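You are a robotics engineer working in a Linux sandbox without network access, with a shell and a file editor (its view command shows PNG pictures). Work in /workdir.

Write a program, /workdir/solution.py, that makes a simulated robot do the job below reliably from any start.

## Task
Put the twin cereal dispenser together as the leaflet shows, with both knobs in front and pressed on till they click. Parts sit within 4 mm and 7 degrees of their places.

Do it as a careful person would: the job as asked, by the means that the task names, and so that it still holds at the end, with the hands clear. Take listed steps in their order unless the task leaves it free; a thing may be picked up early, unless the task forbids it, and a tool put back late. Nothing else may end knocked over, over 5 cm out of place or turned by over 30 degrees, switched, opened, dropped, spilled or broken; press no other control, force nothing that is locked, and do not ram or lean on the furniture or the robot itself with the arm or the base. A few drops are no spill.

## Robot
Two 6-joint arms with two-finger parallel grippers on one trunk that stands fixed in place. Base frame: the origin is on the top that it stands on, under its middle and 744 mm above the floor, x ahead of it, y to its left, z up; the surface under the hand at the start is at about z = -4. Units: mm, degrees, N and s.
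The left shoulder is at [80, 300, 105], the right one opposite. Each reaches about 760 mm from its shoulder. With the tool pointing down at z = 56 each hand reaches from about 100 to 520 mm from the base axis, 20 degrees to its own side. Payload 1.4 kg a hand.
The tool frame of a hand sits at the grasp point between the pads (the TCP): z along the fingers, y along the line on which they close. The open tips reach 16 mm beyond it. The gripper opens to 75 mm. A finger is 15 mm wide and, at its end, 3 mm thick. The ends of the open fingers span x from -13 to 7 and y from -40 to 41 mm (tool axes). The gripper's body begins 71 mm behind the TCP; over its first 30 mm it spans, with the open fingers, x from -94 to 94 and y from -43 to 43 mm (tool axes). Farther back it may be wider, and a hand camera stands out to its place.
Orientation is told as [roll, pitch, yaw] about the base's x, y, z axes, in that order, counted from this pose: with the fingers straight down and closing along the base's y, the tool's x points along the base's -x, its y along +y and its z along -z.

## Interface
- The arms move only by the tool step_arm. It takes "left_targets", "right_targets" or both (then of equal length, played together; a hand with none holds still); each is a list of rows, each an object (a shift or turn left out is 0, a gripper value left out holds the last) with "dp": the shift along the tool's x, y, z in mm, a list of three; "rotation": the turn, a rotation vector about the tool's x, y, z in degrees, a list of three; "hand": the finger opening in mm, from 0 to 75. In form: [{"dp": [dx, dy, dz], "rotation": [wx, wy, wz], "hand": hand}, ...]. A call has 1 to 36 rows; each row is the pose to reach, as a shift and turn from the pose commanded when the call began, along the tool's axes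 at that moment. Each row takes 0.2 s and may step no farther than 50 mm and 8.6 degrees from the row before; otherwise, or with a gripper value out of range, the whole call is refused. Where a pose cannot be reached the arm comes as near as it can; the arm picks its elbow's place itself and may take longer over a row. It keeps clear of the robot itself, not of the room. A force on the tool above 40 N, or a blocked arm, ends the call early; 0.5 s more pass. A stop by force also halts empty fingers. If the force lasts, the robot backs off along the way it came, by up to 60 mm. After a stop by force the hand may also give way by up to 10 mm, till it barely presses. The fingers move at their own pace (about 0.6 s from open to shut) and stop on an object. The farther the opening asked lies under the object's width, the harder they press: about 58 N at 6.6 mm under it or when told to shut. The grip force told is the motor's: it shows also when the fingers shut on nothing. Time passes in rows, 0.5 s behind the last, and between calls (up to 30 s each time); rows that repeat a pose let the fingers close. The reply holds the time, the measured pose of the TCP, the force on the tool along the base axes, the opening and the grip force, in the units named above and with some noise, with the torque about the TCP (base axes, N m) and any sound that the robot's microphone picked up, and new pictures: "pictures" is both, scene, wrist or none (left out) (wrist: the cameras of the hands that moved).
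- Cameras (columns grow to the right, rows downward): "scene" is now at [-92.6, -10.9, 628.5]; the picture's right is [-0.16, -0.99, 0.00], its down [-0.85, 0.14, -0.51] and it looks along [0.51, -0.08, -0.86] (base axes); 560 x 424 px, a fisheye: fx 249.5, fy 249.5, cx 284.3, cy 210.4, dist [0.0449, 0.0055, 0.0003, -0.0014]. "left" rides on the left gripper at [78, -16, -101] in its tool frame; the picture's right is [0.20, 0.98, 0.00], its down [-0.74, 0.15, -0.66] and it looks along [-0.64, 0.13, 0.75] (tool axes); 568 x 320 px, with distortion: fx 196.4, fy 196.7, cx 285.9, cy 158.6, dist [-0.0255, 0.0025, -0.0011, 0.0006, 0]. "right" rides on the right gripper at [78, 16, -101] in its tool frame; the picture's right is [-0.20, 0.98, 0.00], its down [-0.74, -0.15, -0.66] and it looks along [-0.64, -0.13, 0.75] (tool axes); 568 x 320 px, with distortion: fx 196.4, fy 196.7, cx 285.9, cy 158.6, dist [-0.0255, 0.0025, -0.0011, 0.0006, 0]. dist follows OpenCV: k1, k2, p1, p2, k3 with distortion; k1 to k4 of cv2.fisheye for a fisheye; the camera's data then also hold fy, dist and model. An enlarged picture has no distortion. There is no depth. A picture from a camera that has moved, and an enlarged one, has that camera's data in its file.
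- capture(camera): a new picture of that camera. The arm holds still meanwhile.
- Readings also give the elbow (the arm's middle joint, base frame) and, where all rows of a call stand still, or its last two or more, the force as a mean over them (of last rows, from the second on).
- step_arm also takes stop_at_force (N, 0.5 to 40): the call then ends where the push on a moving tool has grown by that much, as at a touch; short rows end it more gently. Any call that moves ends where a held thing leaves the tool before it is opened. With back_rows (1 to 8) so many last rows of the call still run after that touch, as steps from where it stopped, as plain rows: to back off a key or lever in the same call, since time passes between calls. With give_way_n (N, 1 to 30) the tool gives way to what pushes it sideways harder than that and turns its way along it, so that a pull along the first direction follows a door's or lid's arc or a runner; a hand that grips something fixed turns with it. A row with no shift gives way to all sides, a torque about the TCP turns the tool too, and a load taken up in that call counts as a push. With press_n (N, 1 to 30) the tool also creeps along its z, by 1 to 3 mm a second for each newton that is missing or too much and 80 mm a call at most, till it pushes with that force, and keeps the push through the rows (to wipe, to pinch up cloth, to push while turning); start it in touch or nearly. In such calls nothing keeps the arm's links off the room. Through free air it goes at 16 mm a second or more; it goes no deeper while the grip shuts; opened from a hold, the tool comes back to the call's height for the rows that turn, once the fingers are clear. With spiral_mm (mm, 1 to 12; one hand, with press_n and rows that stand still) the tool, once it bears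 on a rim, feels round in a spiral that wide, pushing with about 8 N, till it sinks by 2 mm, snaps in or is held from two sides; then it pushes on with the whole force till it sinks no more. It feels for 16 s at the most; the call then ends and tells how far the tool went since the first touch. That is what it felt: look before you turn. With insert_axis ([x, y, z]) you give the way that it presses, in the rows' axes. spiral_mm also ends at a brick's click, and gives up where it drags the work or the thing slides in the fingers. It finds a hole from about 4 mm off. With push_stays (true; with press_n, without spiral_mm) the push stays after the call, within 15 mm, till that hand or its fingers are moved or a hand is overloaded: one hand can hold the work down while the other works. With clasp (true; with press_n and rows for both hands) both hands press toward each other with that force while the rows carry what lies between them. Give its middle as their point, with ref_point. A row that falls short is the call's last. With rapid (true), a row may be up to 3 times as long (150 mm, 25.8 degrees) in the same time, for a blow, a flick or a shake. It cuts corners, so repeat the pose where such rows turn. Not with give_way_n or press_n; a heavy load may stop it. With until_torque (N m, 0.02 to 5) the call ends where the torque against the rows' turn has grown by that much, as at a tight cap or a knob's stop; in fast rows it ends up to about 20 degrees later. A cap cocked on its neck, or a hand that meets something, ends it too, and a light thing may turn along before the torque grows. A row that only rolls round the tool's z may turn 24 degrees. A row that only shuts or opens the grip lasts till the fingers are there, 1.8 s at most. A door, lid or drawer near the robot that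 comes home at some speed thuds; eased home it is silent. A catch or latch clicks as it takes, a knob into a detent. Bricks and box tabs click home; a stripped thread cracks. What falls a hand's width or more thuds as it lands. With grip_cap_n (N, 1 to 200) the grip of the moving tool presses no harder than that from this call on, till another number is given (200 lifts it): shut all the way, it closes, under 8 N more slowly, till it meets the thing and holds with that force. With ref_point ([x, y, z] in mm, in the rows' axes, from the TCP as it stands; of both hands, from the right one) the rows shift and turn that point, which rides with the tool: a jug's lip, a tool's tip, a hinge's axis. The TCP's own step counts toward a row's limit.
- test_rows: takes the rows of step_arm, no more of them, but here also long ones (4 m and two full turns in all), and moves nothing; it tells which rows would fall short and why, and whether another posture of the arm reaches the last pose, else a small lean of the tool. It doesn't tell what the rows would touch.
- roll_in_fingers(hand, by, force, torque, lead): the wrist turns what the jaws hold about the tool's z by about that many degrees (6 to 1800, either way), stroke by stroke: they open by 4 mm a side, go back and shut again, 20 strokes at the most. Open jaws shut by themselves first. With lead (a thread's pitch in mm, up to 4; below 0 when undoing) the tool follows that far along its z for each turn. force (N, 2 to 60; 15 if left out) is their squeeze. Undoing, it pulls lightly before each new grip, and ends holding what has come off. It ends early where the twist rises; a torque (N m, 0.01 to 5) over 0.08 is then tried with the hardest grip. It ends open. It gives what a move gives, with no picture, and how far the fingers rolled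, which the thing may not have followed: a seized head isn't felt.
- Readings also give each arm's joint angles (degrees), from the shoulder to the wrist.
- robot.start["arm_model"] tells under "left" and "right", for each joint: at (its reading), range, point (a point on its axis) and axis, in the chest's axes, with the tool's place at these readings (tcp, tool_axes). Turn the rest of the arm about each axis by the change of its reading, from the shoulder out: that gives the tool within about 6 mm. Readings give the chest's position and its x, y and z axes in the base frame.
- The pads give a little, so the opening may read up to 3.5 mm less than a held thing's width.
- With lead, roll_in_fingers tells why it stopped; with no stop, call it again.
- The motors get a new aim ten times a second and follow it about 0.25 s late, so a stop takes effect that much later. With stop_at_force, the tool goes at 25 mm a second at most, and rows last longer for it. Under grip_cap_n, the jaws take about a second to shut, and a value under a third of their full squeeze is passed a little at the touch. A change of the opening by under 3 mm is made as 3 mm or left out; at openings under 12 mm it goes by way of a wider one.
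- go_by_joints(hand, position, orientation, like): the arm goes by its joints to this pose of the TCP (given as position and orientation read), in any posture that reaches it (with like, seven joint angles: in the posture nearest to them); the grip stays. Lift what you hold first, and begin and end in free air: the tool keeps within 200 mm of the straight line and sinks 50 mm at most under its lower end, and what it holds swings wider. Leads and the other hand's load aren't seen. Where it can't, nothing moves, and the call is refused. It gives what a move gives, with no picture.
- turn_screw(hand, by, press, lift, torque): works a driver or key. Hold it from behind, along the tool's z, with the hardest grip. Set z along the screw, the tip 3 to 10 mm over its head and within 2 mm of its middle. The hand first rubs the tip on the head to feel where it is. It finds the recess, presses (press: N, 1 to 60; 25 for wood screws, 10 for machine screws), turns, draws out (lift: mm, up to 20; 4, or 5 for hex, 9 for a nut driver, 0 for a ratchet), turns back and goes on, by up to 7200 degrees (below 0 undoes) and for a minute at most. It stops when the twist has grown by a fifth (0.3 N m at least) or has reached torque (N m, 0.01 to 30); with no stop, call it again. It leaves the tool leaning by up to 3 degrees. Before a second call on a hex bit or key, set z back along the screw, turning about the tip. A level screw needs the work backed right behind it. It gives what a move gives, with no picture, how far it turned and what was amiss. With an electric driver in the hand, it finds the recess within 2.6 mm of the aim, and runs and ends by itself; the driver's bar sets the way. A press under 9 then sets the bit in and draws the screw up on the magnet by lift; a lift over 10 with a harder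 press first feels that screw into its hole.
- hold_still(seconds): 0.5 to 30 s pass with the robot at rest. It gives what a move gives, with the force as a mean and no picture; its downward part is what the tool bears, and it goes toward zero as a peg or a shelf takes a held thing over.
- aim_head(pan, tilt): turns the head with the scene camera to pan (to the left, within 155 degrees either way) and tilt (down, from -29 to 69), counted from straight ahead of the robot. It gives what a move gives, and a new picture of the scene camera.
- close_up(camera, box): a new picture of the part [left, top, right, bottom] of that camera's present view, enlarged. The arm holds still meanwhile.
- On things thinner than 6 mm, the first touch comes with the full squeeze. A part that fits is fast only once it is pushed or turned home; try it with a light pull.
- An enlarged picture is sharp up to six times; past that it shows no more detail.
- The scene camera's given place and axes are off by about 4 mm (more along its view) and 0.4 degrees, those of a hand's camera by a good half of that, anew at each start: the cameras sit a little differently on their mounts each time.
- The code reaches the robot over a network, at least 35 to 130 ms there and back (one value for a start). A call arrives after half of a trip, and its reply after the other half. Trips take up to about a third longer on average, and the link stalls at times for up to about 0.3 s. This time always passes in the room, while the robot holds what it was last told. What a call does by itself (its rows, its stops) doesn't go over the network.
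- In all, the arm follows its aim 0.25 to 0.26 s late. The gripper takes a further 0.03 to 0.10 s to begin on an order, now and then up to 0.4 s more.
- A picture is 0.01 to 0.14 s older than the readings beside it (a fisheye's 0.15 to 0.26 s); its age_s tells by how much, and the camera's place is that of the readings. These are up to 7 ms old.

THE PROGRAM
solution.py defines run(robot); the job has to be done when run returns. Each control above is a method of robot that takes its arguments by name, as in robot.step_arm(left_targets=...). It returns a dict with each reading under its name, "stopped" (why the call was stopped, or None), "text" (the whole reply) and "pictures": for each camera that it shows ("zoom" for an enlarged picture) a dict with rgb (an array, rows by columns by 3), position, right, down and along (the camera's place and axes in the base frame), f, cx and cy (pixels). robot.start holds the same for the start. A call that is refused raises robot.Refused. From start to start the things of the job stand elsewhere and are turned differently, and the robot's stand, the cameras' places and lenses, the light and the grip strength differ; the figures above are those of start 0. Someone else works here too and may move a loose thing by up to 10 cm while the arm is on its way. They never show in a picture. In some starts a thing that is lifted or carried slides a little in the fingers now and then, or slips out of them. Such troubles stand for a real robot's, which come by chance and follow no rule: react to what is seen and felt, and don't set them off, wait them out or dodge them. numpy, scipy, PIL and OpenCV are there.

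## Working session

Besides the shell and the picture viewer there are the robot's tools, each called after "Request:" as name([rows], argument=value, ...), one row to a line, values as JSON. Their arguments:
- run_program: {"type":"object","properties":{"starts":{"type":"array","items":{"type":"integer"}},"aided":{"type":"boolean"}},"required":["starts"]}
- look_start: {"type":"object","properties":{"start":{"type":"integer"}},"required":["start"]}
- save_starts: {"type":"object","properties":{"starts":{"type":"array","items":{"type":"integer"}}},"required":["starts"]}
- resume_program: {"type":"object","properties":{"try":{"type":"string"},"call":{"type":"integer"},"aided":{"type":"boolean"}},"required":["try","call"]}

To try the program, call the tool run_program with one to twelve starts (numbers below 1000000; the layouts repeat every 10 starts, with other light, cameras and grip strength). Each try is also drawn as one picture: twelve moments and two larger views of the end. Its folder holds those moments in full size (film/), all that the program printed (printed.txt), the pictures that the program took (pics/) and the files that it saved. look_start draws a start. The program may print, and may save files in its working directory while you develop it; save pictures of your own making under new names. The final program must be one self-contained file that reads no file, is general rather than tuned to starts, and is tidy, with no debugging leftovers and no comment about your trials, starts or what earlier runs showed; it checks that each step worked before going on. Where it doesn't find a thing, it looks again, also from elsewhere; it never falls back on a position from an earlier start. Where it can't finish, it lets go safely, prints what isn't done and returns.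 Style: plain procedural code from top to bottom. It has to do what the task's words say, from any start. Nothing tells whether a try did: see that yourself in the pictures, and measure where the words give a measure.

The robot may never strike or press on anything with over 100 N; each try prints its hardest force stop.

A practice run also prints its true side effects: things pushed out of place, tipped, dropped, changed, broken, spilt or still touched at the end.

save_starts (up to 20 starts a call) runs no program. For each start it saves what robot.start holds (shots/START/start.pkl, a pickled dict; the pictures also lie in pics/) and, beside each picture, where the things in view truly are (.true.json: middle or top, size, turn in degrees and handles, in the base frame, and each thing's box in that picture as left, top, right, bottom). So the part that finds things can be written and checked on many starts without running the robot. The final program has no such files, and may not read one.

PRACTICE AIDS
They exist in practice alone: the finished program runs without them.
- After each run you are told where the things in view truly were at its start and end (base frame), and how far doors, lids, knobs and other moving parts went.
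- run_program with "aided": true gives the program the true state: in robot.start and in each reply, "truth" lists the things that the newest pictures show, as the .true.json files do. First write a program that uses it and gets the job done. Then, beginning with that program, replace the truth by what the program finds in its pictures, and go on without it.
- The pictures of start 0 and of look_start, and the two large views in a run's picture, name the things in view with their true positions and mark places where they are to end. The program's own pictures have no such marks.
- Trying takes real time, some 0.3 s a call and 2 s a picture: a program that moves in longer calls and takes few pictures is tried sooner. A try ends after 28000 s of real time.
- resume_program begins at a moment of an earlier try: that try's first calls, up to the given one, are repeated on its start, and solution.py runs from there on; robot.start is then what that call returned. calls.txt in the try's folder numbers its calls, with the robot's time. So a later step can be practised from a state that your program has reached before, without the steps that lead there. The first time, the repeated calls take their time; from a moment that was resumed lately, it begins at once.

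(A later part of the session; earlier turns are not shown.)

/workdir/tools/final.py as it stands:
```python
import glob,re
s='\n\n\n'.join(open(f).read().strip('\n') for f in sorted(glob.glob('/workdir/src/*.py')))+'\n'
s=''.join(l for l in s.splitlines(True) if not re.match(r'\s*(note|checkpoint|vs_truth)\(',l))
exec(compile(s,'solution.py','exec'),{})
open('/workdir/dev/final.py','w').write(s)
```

```bash
cd /workdir && python3 tools/final.py && sed -n 1,640p dev/final.py
```

```text
"""Assembles the twin cereal dispenser: chutes, wheels, knobs, hoppers, lids.

Parts are found and measured by fitting their shapes to the edges in the pictures. Each
part is picked up, lined up before its seat by sight, put in, and checked once it is let go.

Units are mm, degrees and N. A pose is a 4 x 4 matrix. Every part has x pointing
from the dispenser's front to its back and z up. A frame is a pose, relative to a
parent frame if it has one, with a shape. A posture is an arm's six true joint angles.
"""
import itertools
import re

import cv2
import numpy as np
from scipy.spatial import ConvexHull
from scipy.spatial.transform import Rotation

# ---------------------------------------------------------------- geometry

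DOWN = np.diag([-1.0, 1.0, -1.0])
norm = np.linalg.norm


def rot(vector):
    return cv2.Rodrigues(np.radians(np.asarray(vector, float)))[0]


def rotvec(matrix):
    return Rotation.from_matrix(matrix[:3, :3]).as_rotvec(degrees=True)


def pose(position=(0, 0, 0), turn=(0, 0, 0)):
    result = np.eye(4)
    result[:3, :3] = turn if np.ndim(turn) == 2 else rot(turn)
    result[:3, 3] = position
    return result


def inv(T):
    return pose(-T[:3, :3].T @ T[:3, 3], T[:3, :3].T)


def apply(T, points):
    return np.asarray(points, float) @ T[:3, :3].T + T[:3, 3]


def offset(A, B):
    """Shift and turn that lead from A to B, in A's axes."""
    D = inv(A) @ B
    return np.r_[D[:3, 3], rotvec(D)]


def moved(T, change):
    return T @ pose(change[:3], change[3:])


def tool_pose(position, heading=0.0, lean=0.0):
    """Fingers down, then leaned to point towards the heading."""
    return pose(position, rot([0, 0, heading]) @ rot([0, -lean, 0]) @ DOWN)


def bearing(vector):
    return np.degrees(np.arctan2(vector[1], vector[0]))


# ---------------------------------------------------------------- shapes

def box(xs, ys, zs):
    return np.array(list(itertools.product(xs, ys, zs)), float)


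def ring(radius, level, count=24):
    """A circle about z."""
    a = np.arange(count) * 2 * np.pi / count
    return np.c_[radius * np.cos(a), radius * np.sin(a), np.full(count, level)]


def rounded_square(half, corner, level):
    arc = ring(corner, level, 16)[:5] + [half - corner, half - corner, 0]
    return np.vstack(around(arc, 4))


def around(points, count, axis=(0, 0, 1)):
    return [points @ rot(np.multiply(axis, 360 * k / count)).T for k in range(count)]


def along_x(*rings):
    return np.vstack(rings)[:, [2, 0, 1]]


def depth_in(solids, points):
    """How deep the points lie in a union of convex solids; below zero outside."""
    return np.max([-(points @ s[:, :3].T + s[:, 3]).max(-1) for s in solids], axis=0)


def surface_points(bodies, spacing):
    """Points spread over the faces of convex bodies."""
    points = []
    for corners in bodies:
        for triangle in corners[ConvexHull(corners).simplices]:
            n = int(np.ceil(1.5 * norm(triangle - np.roll(triangle, 1, 0), axis=1).max() / spacing))
            points += [np.array([i, j, n - i - j]) @ triangle / n for i in range(n + 1) for j in range(n + 1 - i)]
    points = np.vstack(list(bodies) + points)
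    return points[np.unique((points / spacing).round(), axis=0, return_index=True)[1]]


def edge_samples(a, b, n1, n2, spacing):
    """Rows of point, tangent and the two faces' normals along an edge."""
    length = norm(b - a)
    count = max(1, round(length / spacing)) if length > 1.5 else 0
    return [np.r_[a + (k + 0.5) / count * (b - a), (b - a) / length, n1, n2] for k in range(count)]


def make_shape(bodies, spacing, clear=(), loops=()):
    """Convex bodies as planes, with samples along the edges of their union and along loops."""
    solids, samples = [], []
    for corners in bodies:
        hull = ConvexHull(corners)
        solids.append(np.unique(hull.equations.round(5), axis=0))
        for (face, k), other in np.ndenumerate(hull.neighbors):
            n1, n2 = hull.equations[[face, other], :3]
            if other > face and n1 @ n2 < 0.9995:
                samples += edge_samples(*corners[np.delete(hull.simplices[face], k)], n1, n2, spacing)
    point, tangent, n1, n2 = np.split(np.array(samples), 4, axis=1)
    circle = ring(0.25, 0, 24) @ rot([0, 0, 7])
    probes = point + circle[:, :1, None] * n1 + circle[:, 1:2, None] * np.cross(tangent, n1)
    filled = (depth_in(solids, probes) > 0).sum(0)
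    shared = np.sum([depth_in([s], point) > -0.05 for s in solids], axis=0) > 1
    samples = list(itertools.compress(samples, ~shared | (filled < 11)))
    for loop in loops:
        for a, b in zip(loop, np.roll(loop, 1, 0)):
            samples += edge_samples(a, b, (0, 0, 1), (0, 0, -1), spacing)
    point, tangent, n1, n2 = np.split(np.array(samples), 4, axis=1)
    return {'point': point, 'tangent': tangent, 'n1': n1, 'n2': n2, 'solids': solids, 'bodies': bodies,
            'spacing': spacing, 'corners': np.vstack(bodies), 'surface': surface_points(bodies, 4 + 2 * spacing),
            'opaque': [k for k in range(len(bodies)) if k not in clear]}


# ---------------------------------------------------------------- the parts

ROUND = ('wheel', 'knob')
SHELVES = (12.0, 113.0)
HOLES = ((-8.0, 64.5), (-8.0, -64.5))


def stand_bodies():
    (x, y), half, plate = HOLES[0], 24.4, (106, 113)
    bars = [box((x - half, x + half), ys, plate) for ys in ((-126, -y - half), (half - y, y - half), (y + half, 126))]
    return bars + [box((-50.6, x - half), (-126, 126), plate), box((x + half, 75), (-126, 126), plate),
                   box((63, 75), (-124.3, 124.3), (12, 106)), box((-80, 80), (-135, 135), (0, 12))]


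def chute_bodies():
    outline = ((5.7, 18.5), (25.9, 18.5), (25.9, 62), (9, 62), (5.7, 55))
    cheek = np.array([[x, y, z] for x in (25.6, 29) for y, z in outline])
    half = [box((-29, 29), (25.9, 29), (18.5, 62)), box((25.6, 29), (-5.7, 5.7), (18.5, 40.2)),
            cheek, cheek * [1, -1, 1]]
    return [body for one in half for body in around(one, 2)] + around(box((-22.9, 20), (20, 22.9), (0, 18.5)), 4)


def wheel_bodies():
    shaft = along_x(ring(3.6, -51.3), ring(5.05, -49.8), ring(5.05, 32.65))
    return around(box((-23.3, 23.3), (3, 22.8), (-1.4, 1.4)), 6, (1, 0, 0)) + [shaft]


def knob_bodies():
    angles = np.radians([-30, -10, 0, 10, 30])
    lobe = [[x, r * np.cos(a), r * np.sin(a)] for x, radius in ((-12, 17.2), (-10, 19.2), (12, 19.2))
            for a, r in zip(angles, radius - 1.85 * (1 - np.cos(6 * angles)))]
    return around(np.array(lobe + [[-12, -4, 0], [12, -4, 0]]), 6, (1, 0, 0))


def hopper_shape():
    """Clear walls, through which the throat and the coloured band at the top show."""
    funnel = np.vstack([rounded_square(55.3, 5.4, 149.8), rounded_square(55, 5.3, 49.6), rounded_square(32.4, 2, 12.3)])
    collar = np.vstack([rounded_square(32.4, 2, 0), rounded_square(32.4, 2, 12.3)])
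    band = around(box((53, 54), (-50, 50), (141.5, 149.3)), 4)
    loops = [rounded_square(55.3, 5.4, 140.9), rounded_square(25.9, 5.4, 8.6)]
    return make_shape([funnel, collar] + band, 4, (0, 1), loops)


def lid_bodies():
    return [np.vstack([rounded_square(56, 6.8, 7), rounded_square(56, 6.8, 10), rounded_square(54, 4.8, 12)]),
            np.vstack([rounded_square(50, 4, 0), rounded_square(50, 4, 7)]),
            np.vstack([ring(12.8, 12), ring(12.8, 31), ring(10.8, 33)])]


def resting_poses(kind, tilts):
    """The part upright and tilted in these ways, on the table and with its middle over the origin."""
    surfaces = [(SHAPES[kind]['surface'] @ rot(tilt).T, tilt) for tilt in [(0, 0, 0)] + tilts]
    return [pose([*-surface.mean(0)[:2], -surface[:, 2].min()], tilt) for surface, tilt in surfaces]


def turns(count, axis):
    return np.array([pose(turn=np.multiply(axis, 360 * k / count)) for k in range(count)])


SHAPES = {'stand': make_shape(stand_bodies(), 6), 'chute': make_shape(chute_bodies(), 3),
          'wheel': make_shape(wheel_bodies(), 3), 'hopper': hopper_shape(), 'lid': make_shape(lid_bodies(), 4),
          'knob': make_shape(knob_bodies(), 2, (), [along_x(ring(5.6, 12, 16))] * 2)}
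TUMBLES = {'chute': [(0, 90, 0), (90, 0, 0), (180, 0, 0)], 'knob': [(0, 90, 0), (0, -90, 0)],
           'hopper': [(0, 90, 0), (180, 0, 0)], 'lid': [(180, 0, 0)]}
RESTS = {kind: resting_poses(kind, TUMBLES.get(kind, [])) for kind in SHAPES}
SYMMETRIES = {'stand': turns(1, (0, 0, 1)), 'chute': turns(2, (0, 0, 1)), 'wheel': turns(6, (1, 0, 0)),
              'knob': turns(6, (1, 0, 0)), 'hopper': turns(4, (0, 0, 1)), 'lid': turns(4, (0, 0, 1))}


# ---------------------------------------------------------------- fitting shapes to pictures

def make_frame(T, parent=None, shape=None):
    return {'T': T, 'parent': parent, 'shape': shape}


def lineage(frame):
    return [] if frame is None else [frame] + lineage(frame['parent'])


def where(frame):
    return np.eye(4) if frame is None else where(frame['parent']) @ frame['T']


def attach(frame, parent):
    frame.update(T=inv(where(parent)) @ where(frame), parent=parent)


def told_pose(picture):
    axes = np.c_[picture['right'], picture['down'], picture['along']]
    return pose(picture['position'], Rotation.from_matrix(axes).as_matrix())


def make_view(picture, camera):
    """A picture with its camera's frame and its slopes of brightness and colour."""
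    rgb = cv2.GaussianBlur(np.asarray(picture['rgb'], np.float32), (0, 0), 0.9)
    mixed = rgb @ np.float32([[0.33, 0.7, 0.35], [0.34, -0.7, 0.35], [0.33, 0, -0.7]])
    level = 8 * (cv2.GaussianBlur(mixed[..., 0], (0, 0), 6)[..., None] + 25)
    slopes = [cv2.Sobel(mixed, cv2.CV_32F, *order) / level for order in ((1, 0), (0, 1))]
    return dict(picture, camera=camera, smooth=rgb, slopes=slopes, size=np.array(rgb.shape[1::-1]))


def project(view, points):
    """Pixels of points given in the world."""
    p = apply(inv(where(view['camera'])), points)
    xy = p[..., :2] / np.maximum(p[..., 2:], 1.0)
    r = np.maximum(norm(xy, axis=-1, keepdims=True), 1e-9)
    if view.get('model') == 'fisheye':
        a = np.arctan(r)
        xy = xy * a * np.polyval(list(view['dist'])[::-1] + [1], a * a) / r
    elif 'dist' in view:
        k1, k2, p1, p2, k3 = view['dist']
        r2, skew = np.minimum(r * r, 5), np.array([p2, p1])
        xy = xy * (np.polyval([k3, k2, k1, 1], r2) + 2 * (np.clip(xy, -3, 3) @ skew)[..., None]) + r2 * skew
    return xy * [view['f'], view.get('fy', view['f'])] + [view['cx'], view['cy']]


def in_picture(view, pixels, border=3):
    return ((pixels > border) & (pixels < view['size'] - 1 - border)).all(-1)


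def hidden(frame, points, eye, grown):
    """Which points the frame's shape, grown by so much, hides from the eye."""
    back = inv(where(frame))
    points, eye = apply(back, points), apply(back, eye)
    result = np.zeros(len(points), bool)
    for solid in (frame['shape']['solids'][k] for k in frame['shape']['opaque']):
        start = points @ solid[:, :3].T + solid[:, 3] - grown
        rate = (eye - points) @ solid[:, :3].T + 1e-9
        enters = np.where(rate < 0, -start / rate, 0).max(1, initial=0)
        leaves = np.where(rate > 0, -start / rate, 1).min(1, initial=1)
        result |= enters < leaves
    return result


def visible_edges(view, frame, blockers=()):
    """Edge samples in view: world points, pixels, outward normals, and which form an outline."""
    shape, T = frame['shape'], where(frame)
    eye = where(view['camera'])[:3, 3]
    sight = apply(inv(T), eye) - shape['point']
    front1, front2 = (shape['n1'] * sight).sum(1) > 0, (shape['n2'] * sight).sum(1) > 0
    sharp = (shape['n1'] * shape['n2']).sum(1) < 0.82
    chosen = np.flatnonzero((front1 != front2) | (front1 & sharp))
    points = apply(T, shape['point'][chosen])
    pixels = project(view, points)
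    run = project(view, points + 0.1 * shape['tangent'][chosen] @ T[:3, :3].T) - pixels
    length = norm(run, axis=1) + 1e-9
    normals = run[:, ::-1] * [1, -1] / length[:, None]
    outward = project(view, points + 0.1 * (shape['n1'] + shape['n2'])[chosen] @ T[:3, :3].T) - pixels
    normals *= np.where((outward * normals).sum(1) < 0, -1, 1)[:, None]
    keep = in_picture(view, pixels) & (length > 0.03 * view['f'] / norm(points - eye, axis=1))
    keep &= ~hidden(frame, points, eye, -0.2)
    for other in blockers:
        if other is not frame:
            keep[keep] = ~hidden(other, points[keep], eye, other['shape'].get('grown', -0.2))
    return points[keep], pixels[keep], normals[keep], (front1 != front2)[chosen][keep]


def sample(image, pixels):
    pixels = pixels.astype(np.float32)
    return cv2.remap(image, pixels[..., 0], pixels[..., 1], cv2.INTER_LINEAR)


def edges_nearby(view, pixels, normals, reach, count=5):
    """Offsets and strengths of the clearest edges that cross each normal."""
    steps = np.arange(-reach, reach + 1)
    line = pixels[:, None] + steps[:, None] * normals[:, None]
    tangents = normals[:, ::-1] * [1, -1]
    gx, gy = (np.mean([sample(slope, line + s * tangents[:, None]) for s in (-2, 0, 2)], axis=0)
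              for slope in view['slopes'])
    nx, ny = normals.T[..., None, None]
    across, lengthwise = norm(gx * nx + gy * ny, axis=2), norm(gx * ny - gy * nx, axis=2)
    before, here, after = across[:, :-2], across[:, 1:-1], across[:, 2:]
    bend = np.maximum(2 * here - before - after, 1e-9)
    power = np.clip(np.minimum(here - 1.5 * lengthwise[:, 1:-1], 4 * bend), 0, None)
    power = power * ((here > before) & (here >= after))
    best = np.argsort(-power, axis=1)[:, :count]
    power = np.take_along_axis(power, best, 1)
    places = np.take_along_axis(steps[1:-1] + np.clip((after - before) / (2 * bend), -1, 1), best, 1)
    return places, 0.7 * power ** 2 / (power ** 2 + 0.012 ** 2) + 0.3 * power / (power + 0.06)


def pixel_rates(view, frame, points, pixels, free):
    """How the pixels move with each free coordinate, per unit of its spread."""
    per_mm = np.stack([(project(view, points + 0.01 * axis) - pixels) * 100 for axis in np.eye(3)], axis=2)
    columns = []
    for loose, spread in free:
        sign = sum(f is loose for f in lineage(frame)) - sum(f is loose for f in lineage(view['camera']))
        T = where(loose)
        shifts = np.broadcast_to(T[:3, :3], (len(points), 3, 3))
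        turns = np.radians(np.cross(T[:3, :3].T, (points - T[:3, 3])[:, None])).transpose(0, 2, 1)
        columns.append(sign * per_mm @ np.concatenate([shifts, turns], axis=2) @ spread)
    return np.concatenate(columns, axis=2)


def precision(view, points):
    """How many pixels an edge at each point may be off, through the picture and through the shape."""
    return np.hypot(0.5, 0.3 * view['f'] / apply(inv(where(view['camera'])), points)[:, 2:])


def gather_edges(views, frames, free, blockers, width):
    """For all samples: rates, offsets and strengths of edges nearby, in units of their precision."""
    rows = []
    for view, (index, frame) in itertools.product(views, enumerate(frames)):
        points, pixels, normals, outline = visible_edges(view, frame, blockers)
        if len(points) < 4:
            continue
        rates = np.einsum('na,nak->nk', normals, pixel_rates(view, frame, points, pixels, free))
        unit = precision(view, points)
        reach = np.percentile(width * norm(rates, axis=1) + 4 * unit[:, 0], 80)
        places, strength = edges_nearby(view, pixels, normals, int(np.clip(reach, 5, 70)))
        weight = np.where(outline, 1.0, 0.6) * frame['shape']['spacing'] / 12
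        rows.append((rates / unit, places / unit, strength, weight, np.full(len(points), index)))
    return [np.concatenate(column) for column in zip(*rows)]


def settle_on_edges(edges, here, guesses, blur):
    """Draws each guess to the edges near it, ever more sharply; gives the best one."""
    rates, places, strength, weight, _ = edges
    for sigma in np.r_[np.geomspace(max(blur, 1.2), 1.2, 9), 1.2, 1.2]:
        shift = (guesses - here) @ rates.T
        match = strength * np.exp(-0.5 * ((places - shift[..., None]) / sigma) ** 2)
        share = match ** 2 / (0.03 + (match ** 2).sum(2, keepdims=True)) * (weight[:, None] * 1.2 / sigma)
        stiffness = (rates.T * share.sum(2)[:, None]) @ rates
        pull = (share * places).sum(2) @ rates + stiffness @ here
        stiffness += np.eye(len(here))
        guesses = np.linalg.solve(stiffness, pull[..., None])[..., 0]
    best = np.argmax(3 * match.max(2) @ weight - 0.5 * (guesses ** 2).sum(1))
    return guesses[best], match[best].max(1), stiffness[best]


def fit(views, frames, free, blockers=(), tries=40):
    """Moves the free frames, each within its spread, till the shapes' edges lie on the pictures'.

    Gives the share of each shape's visible edges that were found, and each free frame's covariance.
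    """
    free = [(frame, np.diag(spread) if np.ndim(spread) == 1 else spread) for frame, spread in free]
    origins = [frame['T'] for frame, _ in free]
    here = np.zeros(6 * len(free))
    for width, count in ((2.5, tries), (0.6, tries // 3), (0.0, 0)) if tries else ((0.0, 0),):
        edges = gather_edges(views, frames, free, blockers, width)
        if not edges:
            return np.zeros(len(frames)), [spread @ spread.T for _, spread in free]
        guesses = here + 0.4 * width * np.random.default_rng(count).normal(size=(count + 1, len(here)))
        guesses[0] = here
        blur = 0.2 * width * np.median(norm(edges[0], axis=1))
        here, match, stiffness = settle_on_edges(edges, here, guesses, blur)
        for (frame, spread), origin, change in zip(free, origins, here.reshape(-1, 6)):
            frame['T'] = moved(origin, spread @ change)
    weight, index = edges[3:]
    found = np.bincount(index, weight * match, len(frames)) / (np.bincount(index, weight, len(frames)) + 0.5)
    left = np.linalg.inv(stiffness).reshape(len(free), 6, len(free), 6)
    return found, [spread @ left[k, :, k] @ spread.T for k, (_, spread) in enumerate(free)]


# ---------------------------------------------------------------- the arms

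BASE = {'left': np.array([60.0, 300.0, 105.0]), 'right': np.array([60.0, -300.0, 105.0])}
OTHER = {'left': 'right', 'right': 'left'}
JOINT_AXES = (2, 1, 1, 1, 0, 2)
LINKS = np.array([[20, 0, 0], [0, 0, 264], [-60, 0, 245], [0, 0, 74], [0, 0, 0], [44, 0, 166.4]])
LIMITS = np.array([[-140, 140], [-88, 118], [14, 175], [-88, 88], [-88, 88], [-118, 118]], float)
MASSES = np.triu(np.ones((6, 7))) * [0, 0, 1.2, 1.0, 0, 0.5, 0.5]


def link_poses(side, angles):
    """Poses of the six links, each at its joint, and of the tool; angles may be a batch."""
    angles = np.radians(angles)
    T, poses = pose(BASE[side]), []
    for k, axis in enumerate(JOINT_AXES):
        i, j = (axis + 1) % 3, (axis + 2) % 3
        turn = np.tile(np.eye(4), angles.shape[:-1] + (1, 1))
        turn[..., i, i] = turn[..., j, j] = np.cos(angles[..., k])
        turn[..., j, i], turn[..., i, j] = np.sin(angles[..., k]), -np.sin(angles[..., k])
        poses.append(T @ turn)
        T = poses[-1] @ pose(LINKS[k])
    return np.stack(poses + [T], axis=-3)


def forward(side, angles):
    return link_poses(side, angles)[..., 6, :, :]


def joint_axes(links):
    return np.stack([links[..., k, :3, axis] for k, axis in enumerate(JOINT_AXES)], axis=-2)


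def joints_for(side, T):
    """Joint angles for a tool pose or a batch of them; beyond reach the elbow leaves its range."""
    R = T[..., :3, :3]
    wrist = T[..., :3, 3] - R @ LINKS[5] - BASE[side]
    heading = np.arctan2(wrist[..., 1], wrist[..., 0])
    c, s = np.cos(heading)[..., None], np.sin(heading)[..., None]
    ahead, aside = c * R[..., 0, :] + s * R[..., 1, :], c * R[..., 1, :] - s * R[..., 0, :]
    pitch = np.arctan2(ahead[..., 2], R[..., 2, 2]) % (2 * np.pi)
    out = norm(wrist[..., :2], axis=-1) - LINKS[0, 0] - LINKS[3, 2] * np.sin(pitch)
    up = wrist[..., 2] - LINKS[3, 2] * np.cos(pitch)
    upper, fore = norm(LINKS[1]), norm(LINKS[2])
    bend = np.arccos(np.clip((out ** 2 + up ** 2 - upper ** 2 - fore ** 2) / (2 * upper * fore), -1, 1))
    shoulder = np.arctan2(out, up) - np.arctan2(fore * np.sin(bend), upper + fore * np.cos(bend))
    elbow = bend - np.arctan2(LINKS[2, 0], LINKS[2, 2])
    return np.degrees(np.stack([heading, shoulder, elbow, pitch - shoulder - elbow,
                                -np.arcsin(np.clip(aside[..., 2], -1, 1)),
                                np.arctan2(aside[..., 0], aside[..., 1])], axis=-1))


def joint_room(angles):
    """Degrees left to the nearest joint limit; a straight elbow and a wrist over the base count as limits."""
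    room = np.minimum(angles - LIMITS[:, 0], LIMITS[:, 1] - angles).min(-1)
    pitches = np.radians(np.cumsum(angles[..., 1:4], axis=-1))
    wrist_ahead = LINKS[0, 0] + np.sin(pitches) @ LINKS[1:4, 2] + np.cos(pitches) @ LINKS[1:4, 0]
    return np.min([room, (angles[..., 2] - 22) / 3, (wrist_ahead - 50) / 3], axis=0)


def joint_errors(side, errors, angles):
    """How far the joints truly are from these motor angles, through their zeros and the weight on them."""
    links = link_poses(side, angles)
    origins = links[..., :3, 3]
    levers = MASSES @ origins - MASSES.sum(1)[:, None] * origins[..., :6, :]
    moments = np.cross(levers, joint_axes(links))[..., 2] / [1, 1000, 600, 150, 80, 30]
    return errors[3:9] + errors[9:15] * moments


def true_pose(side, errors, angles):
    """The tool's pose for motor angles, given errors of base, joint zeros, joint flex and tool."""
    return pose(errors[:3]) @ moved(forward(side, angles + joint_errors(side, errors, angles)), errors[15:])


def motor_angles(arm, postures):
    """What the motors read when the arm truly has these postures."""
    side, errors = arm['side'], arm['errors']
    joints = joints_for(side, pose(-errors[:3]) @ forward(side, postures) @ inv(pose(errors[15:18], errors[18:])))
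    return joints - joint_errors(side, errors, joints - joint_errors(side, errors, joints))


def finger_shape(sign):
    levels = [box(xs, ys, (z,)) for xs, ys, z in (
        ((-6.1, 5.4), (0, 2.8), 14.5), ((-26.8, 6.8), (0, 6.45), -12.6), ((-53, 6.8), (2.1, 18.7), -42),
        ((-94, 8), (3, 29), -60), ((-94, 8), (3, 29), -73))]
    bodies = [np.vstack(part) * [1, sign, 1] for part in (levels[:2], levels[1:3], levels[2:])]
    return dict(make_shape(bodies, 2), grown=1.0)


def palm_shape(side):
    camera = box((-11, 11), (-13, 13), (-11, 11)) @ rot([0, 40, 0]) + [88, -18 if side == 'left' else 18, -108]
    bodies = [np.vstack([camera, [-15, 0, -120]]), box((-95, 10), (-49, 49), (-96, -72)),
              box((-95, -74), (-17, 17), (-121, -96)), np.vstack([ring(32, -96, 8), ring(32, -205, 8)]) - [44, 0, 0]]
    return dict(make_shape(bodies, 6, clear=(0,)), grown=3.0)


def link_shapes():
    motor = np.vstack([ring(34, -36, 12), ring(34, 36, 12)])[:, [0, 2, 1]]
    bodies = [[np.vstack([ring(38, -105, 12), ring(38, -30, 12)]), motor + LINKS[0]],
              [np.vstack([motor, motor + LINKS[1]])],
              [box((-90, 33), (-40, 40), (-33, 33)), box((-90, -30), (-35, 35), (0, 275))],
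              [box((-32, 32), (-35, 35), (-30, 60)), box((-110, -20), (-33, 33), (40, 110))]]
    return [dict(make_shape(link, 10), grown=8.0) for link in bodies]


# ---------------------------------------------------------------- readings and pictures

# How large the errors of true_pose may be, and how much they may change from one posture to another.
ERROR_SPREAD = np.r_[15, 15, 15, 1.2, 1.2, 1.8, 3, 2, 3, [1.0] * 6, 1.5, 1.5, 1.5, 0.3, 0.3, 0.3]
ERROR_DRIFT = np.r_[0.7, 0.7, 0.7, [0.25] * 6, [0.0] * 6, 0.3, 0.3, 0.3, 0.05, 0.05, 0.05]
TIP_ERROR = 7.0
SEEN = 0.3


class Setback(Exception):
    """A step did not work out, and may be tried again."""


class Failure(Exception):
    """The job cannot be finished."""


def make_arm(side):
    hand = make_frame(np.eye(4), None, palm_shape(side))
    return {'side': side, 'hand': hand, 'fingers': [make_frame(np.eye(4), hand, finger_shape(s)) for s in (1, -1)],
            'links': [make_frame(np.eye(4), None, shape) for shape in link_shapes()],
            'errors': np.zeros(len(ERROR_SPREAD)), 'doubt': np.diag(ERROR_SPREAD ** 2), 'looked_at': np.zeros(6),
            'sag': np.zeros(6), 'adrift': True, 'load': None}


def make_thing(kind, T, parent=None):
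    return dict(make_frame(T, parent, SHAPES[kind]), kind=kind)


def make_job(robot):
    """All that is known about the robot and the things, as it stands at the start."""
    trunk = box((-100, 45), (-45, 45), (0, 700))
    plates = [box((18, 100), (y - 108, y + 108), (0, 5)) for _, y, _ in BASE.values()]
    job = {'robot': robot, 'arms': {side: make_arm(side) for side in BASE},
           'stand': make_thing('stand', np.eye(4)), 'things': [], 'walls': [],
           'fixtures': [make_frame(np.eye(4), None, make_shape([body], 50)) for body in [trunk] + plates],
           'cameras': {}, 'heard': '', 'tried': [], 'doubtful': [], 'dropped': [], 'dice': np.random.default_rng(1)}
    take_readings(job, robot.start)
    for name, picture in robot.start['pictures'].items():
        camera = make_frame(told_pose(picture))
        if name in BASE:
            attach(camera, job['arms'][name]['hand'])
        job['cameras'][name] = make_view(picture, camera)
    for arm in job['arms'].values():
        spread, reading = hand_spread(arm), np.diag([1, 1, 1, 0, 0, 0]) / TIP_ERROR ** 2
        learn_errors(arm, np.linalg.inv(np.linalg.inv(spread @ spread.T) + reading))
        arm['command'] = arm['angles']
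    return job


def place_arm(arm):
    """Puts an arm's frames where its readings and its known errors say they are."""
    arm['hand']['T'] = true_pose(arm['side'], arm['errors'], arm['angles'])
    arm['posture'] = joints_for(arm['side'], arm['hand']['T'])
    for finger, sign in zip(arm['fingers'], (1, -1)):
        finger['T'] = pose([0, sign * arm['gap'] / 2, 0])
    for link, T in zip(arm['links'], link_poses(arm['side'], arm['posture'])):
        link['T'] = T


def take_readings(job, reply):
    for side, arm in job['arms'].items():
        if side + '_position' in reply:
            turn = Rotation.from_euler('xyz', reply[side + '_orientation'], degrees=True).as_matrix() @ DOWN
            arm.update(angles=joints_for(side, pose(reply[side + '_position'], turn)),
                       gap=reply[side + '_finger_gap'], force=np.array(reply[side + '_wrist_force']))
            place_arm(arm)


def call(job, control, **arguments):
    reply = getattr(job['robot'], control)(**arguments)
    take_readings(job, reply)
    job['heard'] += str(reply.get('heard', ''))
    return reply


def limbs(arm):
    return arm['links'] + [arm['hand']] + arm['fingers']


def everything(job):
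    return job['things'] + [frame for arm in job['arms'].values() for frame in limbs(arm)]


def middle(frame):
    return apply(where(frame), frame['shape']['surface'].mean(0))


def extent(frame, margin):
    """Corners of a box round a frame's shape, in the world."""
    corners = frame['shape']['corners']
    return apply(where(frame), box(*zip(corners.min(0) - margin, corners.max(0) + margin)))


def take_view(job, name, points=None):
    """A new picture of a camera, enlarged round the points where these are given and in view."""
    wide = job['cameras'][name]
    if points is not None:
        pixels = np.clip(project(wide, points), 0, wide['size'])
        if np.ptp(pixels, axis=0).min() > 12 and np.ptp(pixels, axis=0).max() < 280:
            reply = call(job, 'close_up', camera=name, box=np.r_[pixels.min(0), pixels.max(0)].tolist())
            return make_view(reply['pictures']['zoom'], wide['camera'])
    return make_view(call(job, 'capture', camera=name)['pictures'][name], wide['camera'])


def hand_spread(arm):
    """How far the hand may be from where the arm's errors, as known so far, put it."""
    way = min(1.0, 0.03 + norm(arm['angles'] - arm['looked_at']) / 25)
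    arm.update(doubt=arm['doubt'] + way * np.diag(ERROR_DRIFT ** 2), looked_at=arm['angles'])
    nudged = [true_pose(arm['side'], arm['errors'] + 0.01 * unit, arm['angles']) for unit in np.eye(len(ERROR_SPREAD))]
    arm['rates'] = np.array([offset(arm['hand']['T'], T) * 100 for T in nudged]).T
    return np.linalg.cholesky(arm['rates'] @ arm['doubt'] @ arm['rates'].T)


def learn_errors(arm, covariance):
    """A Kalman step that takes the hand's pose as seen over into the arm's errors."""
    expected = arm['rates'] @ arm['doubt'] @ arm['rates'].T
    gain = arm['doubt'] @ arm['rates'].T @ np.linalg.inv(expected)
    for _ in range(3):
        arm['errors'] += gain @ offset(true_pose(arm['side'], arm['errors'], arm['angles']), arm['hand']['T'])
    arm['doubt'] -= gain @ (expected - covariance) @ gain.T


def measure(job, views, subjects, tries=90, enough=SEEN):
    """Fits the subjects, each (thing, spread), and the hands that took the views.

    Tells whether the first subject was seen; if it was not, nothing is changed.
    """
    arms = [arm for arm in job['arms'].values() if any(view['camera']['parent'] is arm['hand'] for view in views)]
    free = [(arm['hand'], hand_spread(arm)) for arm in arms] + subjects
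    before = [frame['T'] for frame, _ in free]
    things = [subjects[0][0]] + [thing for thing in job['things'] if thing is not subjects[0][0]]
    found, covariances = fit(views, things, free, everything(job), tries)
    if found[0] < enough:
        for (frame, _), T in zip(free, before):
            frame['T'] = T
        return False
    for arm, covariance in zip(arms, covariances):
        learn_errors(arm, covariance)
        place_arm(arm)
    return True


# ---------------------------------------------------------------- finding things
```

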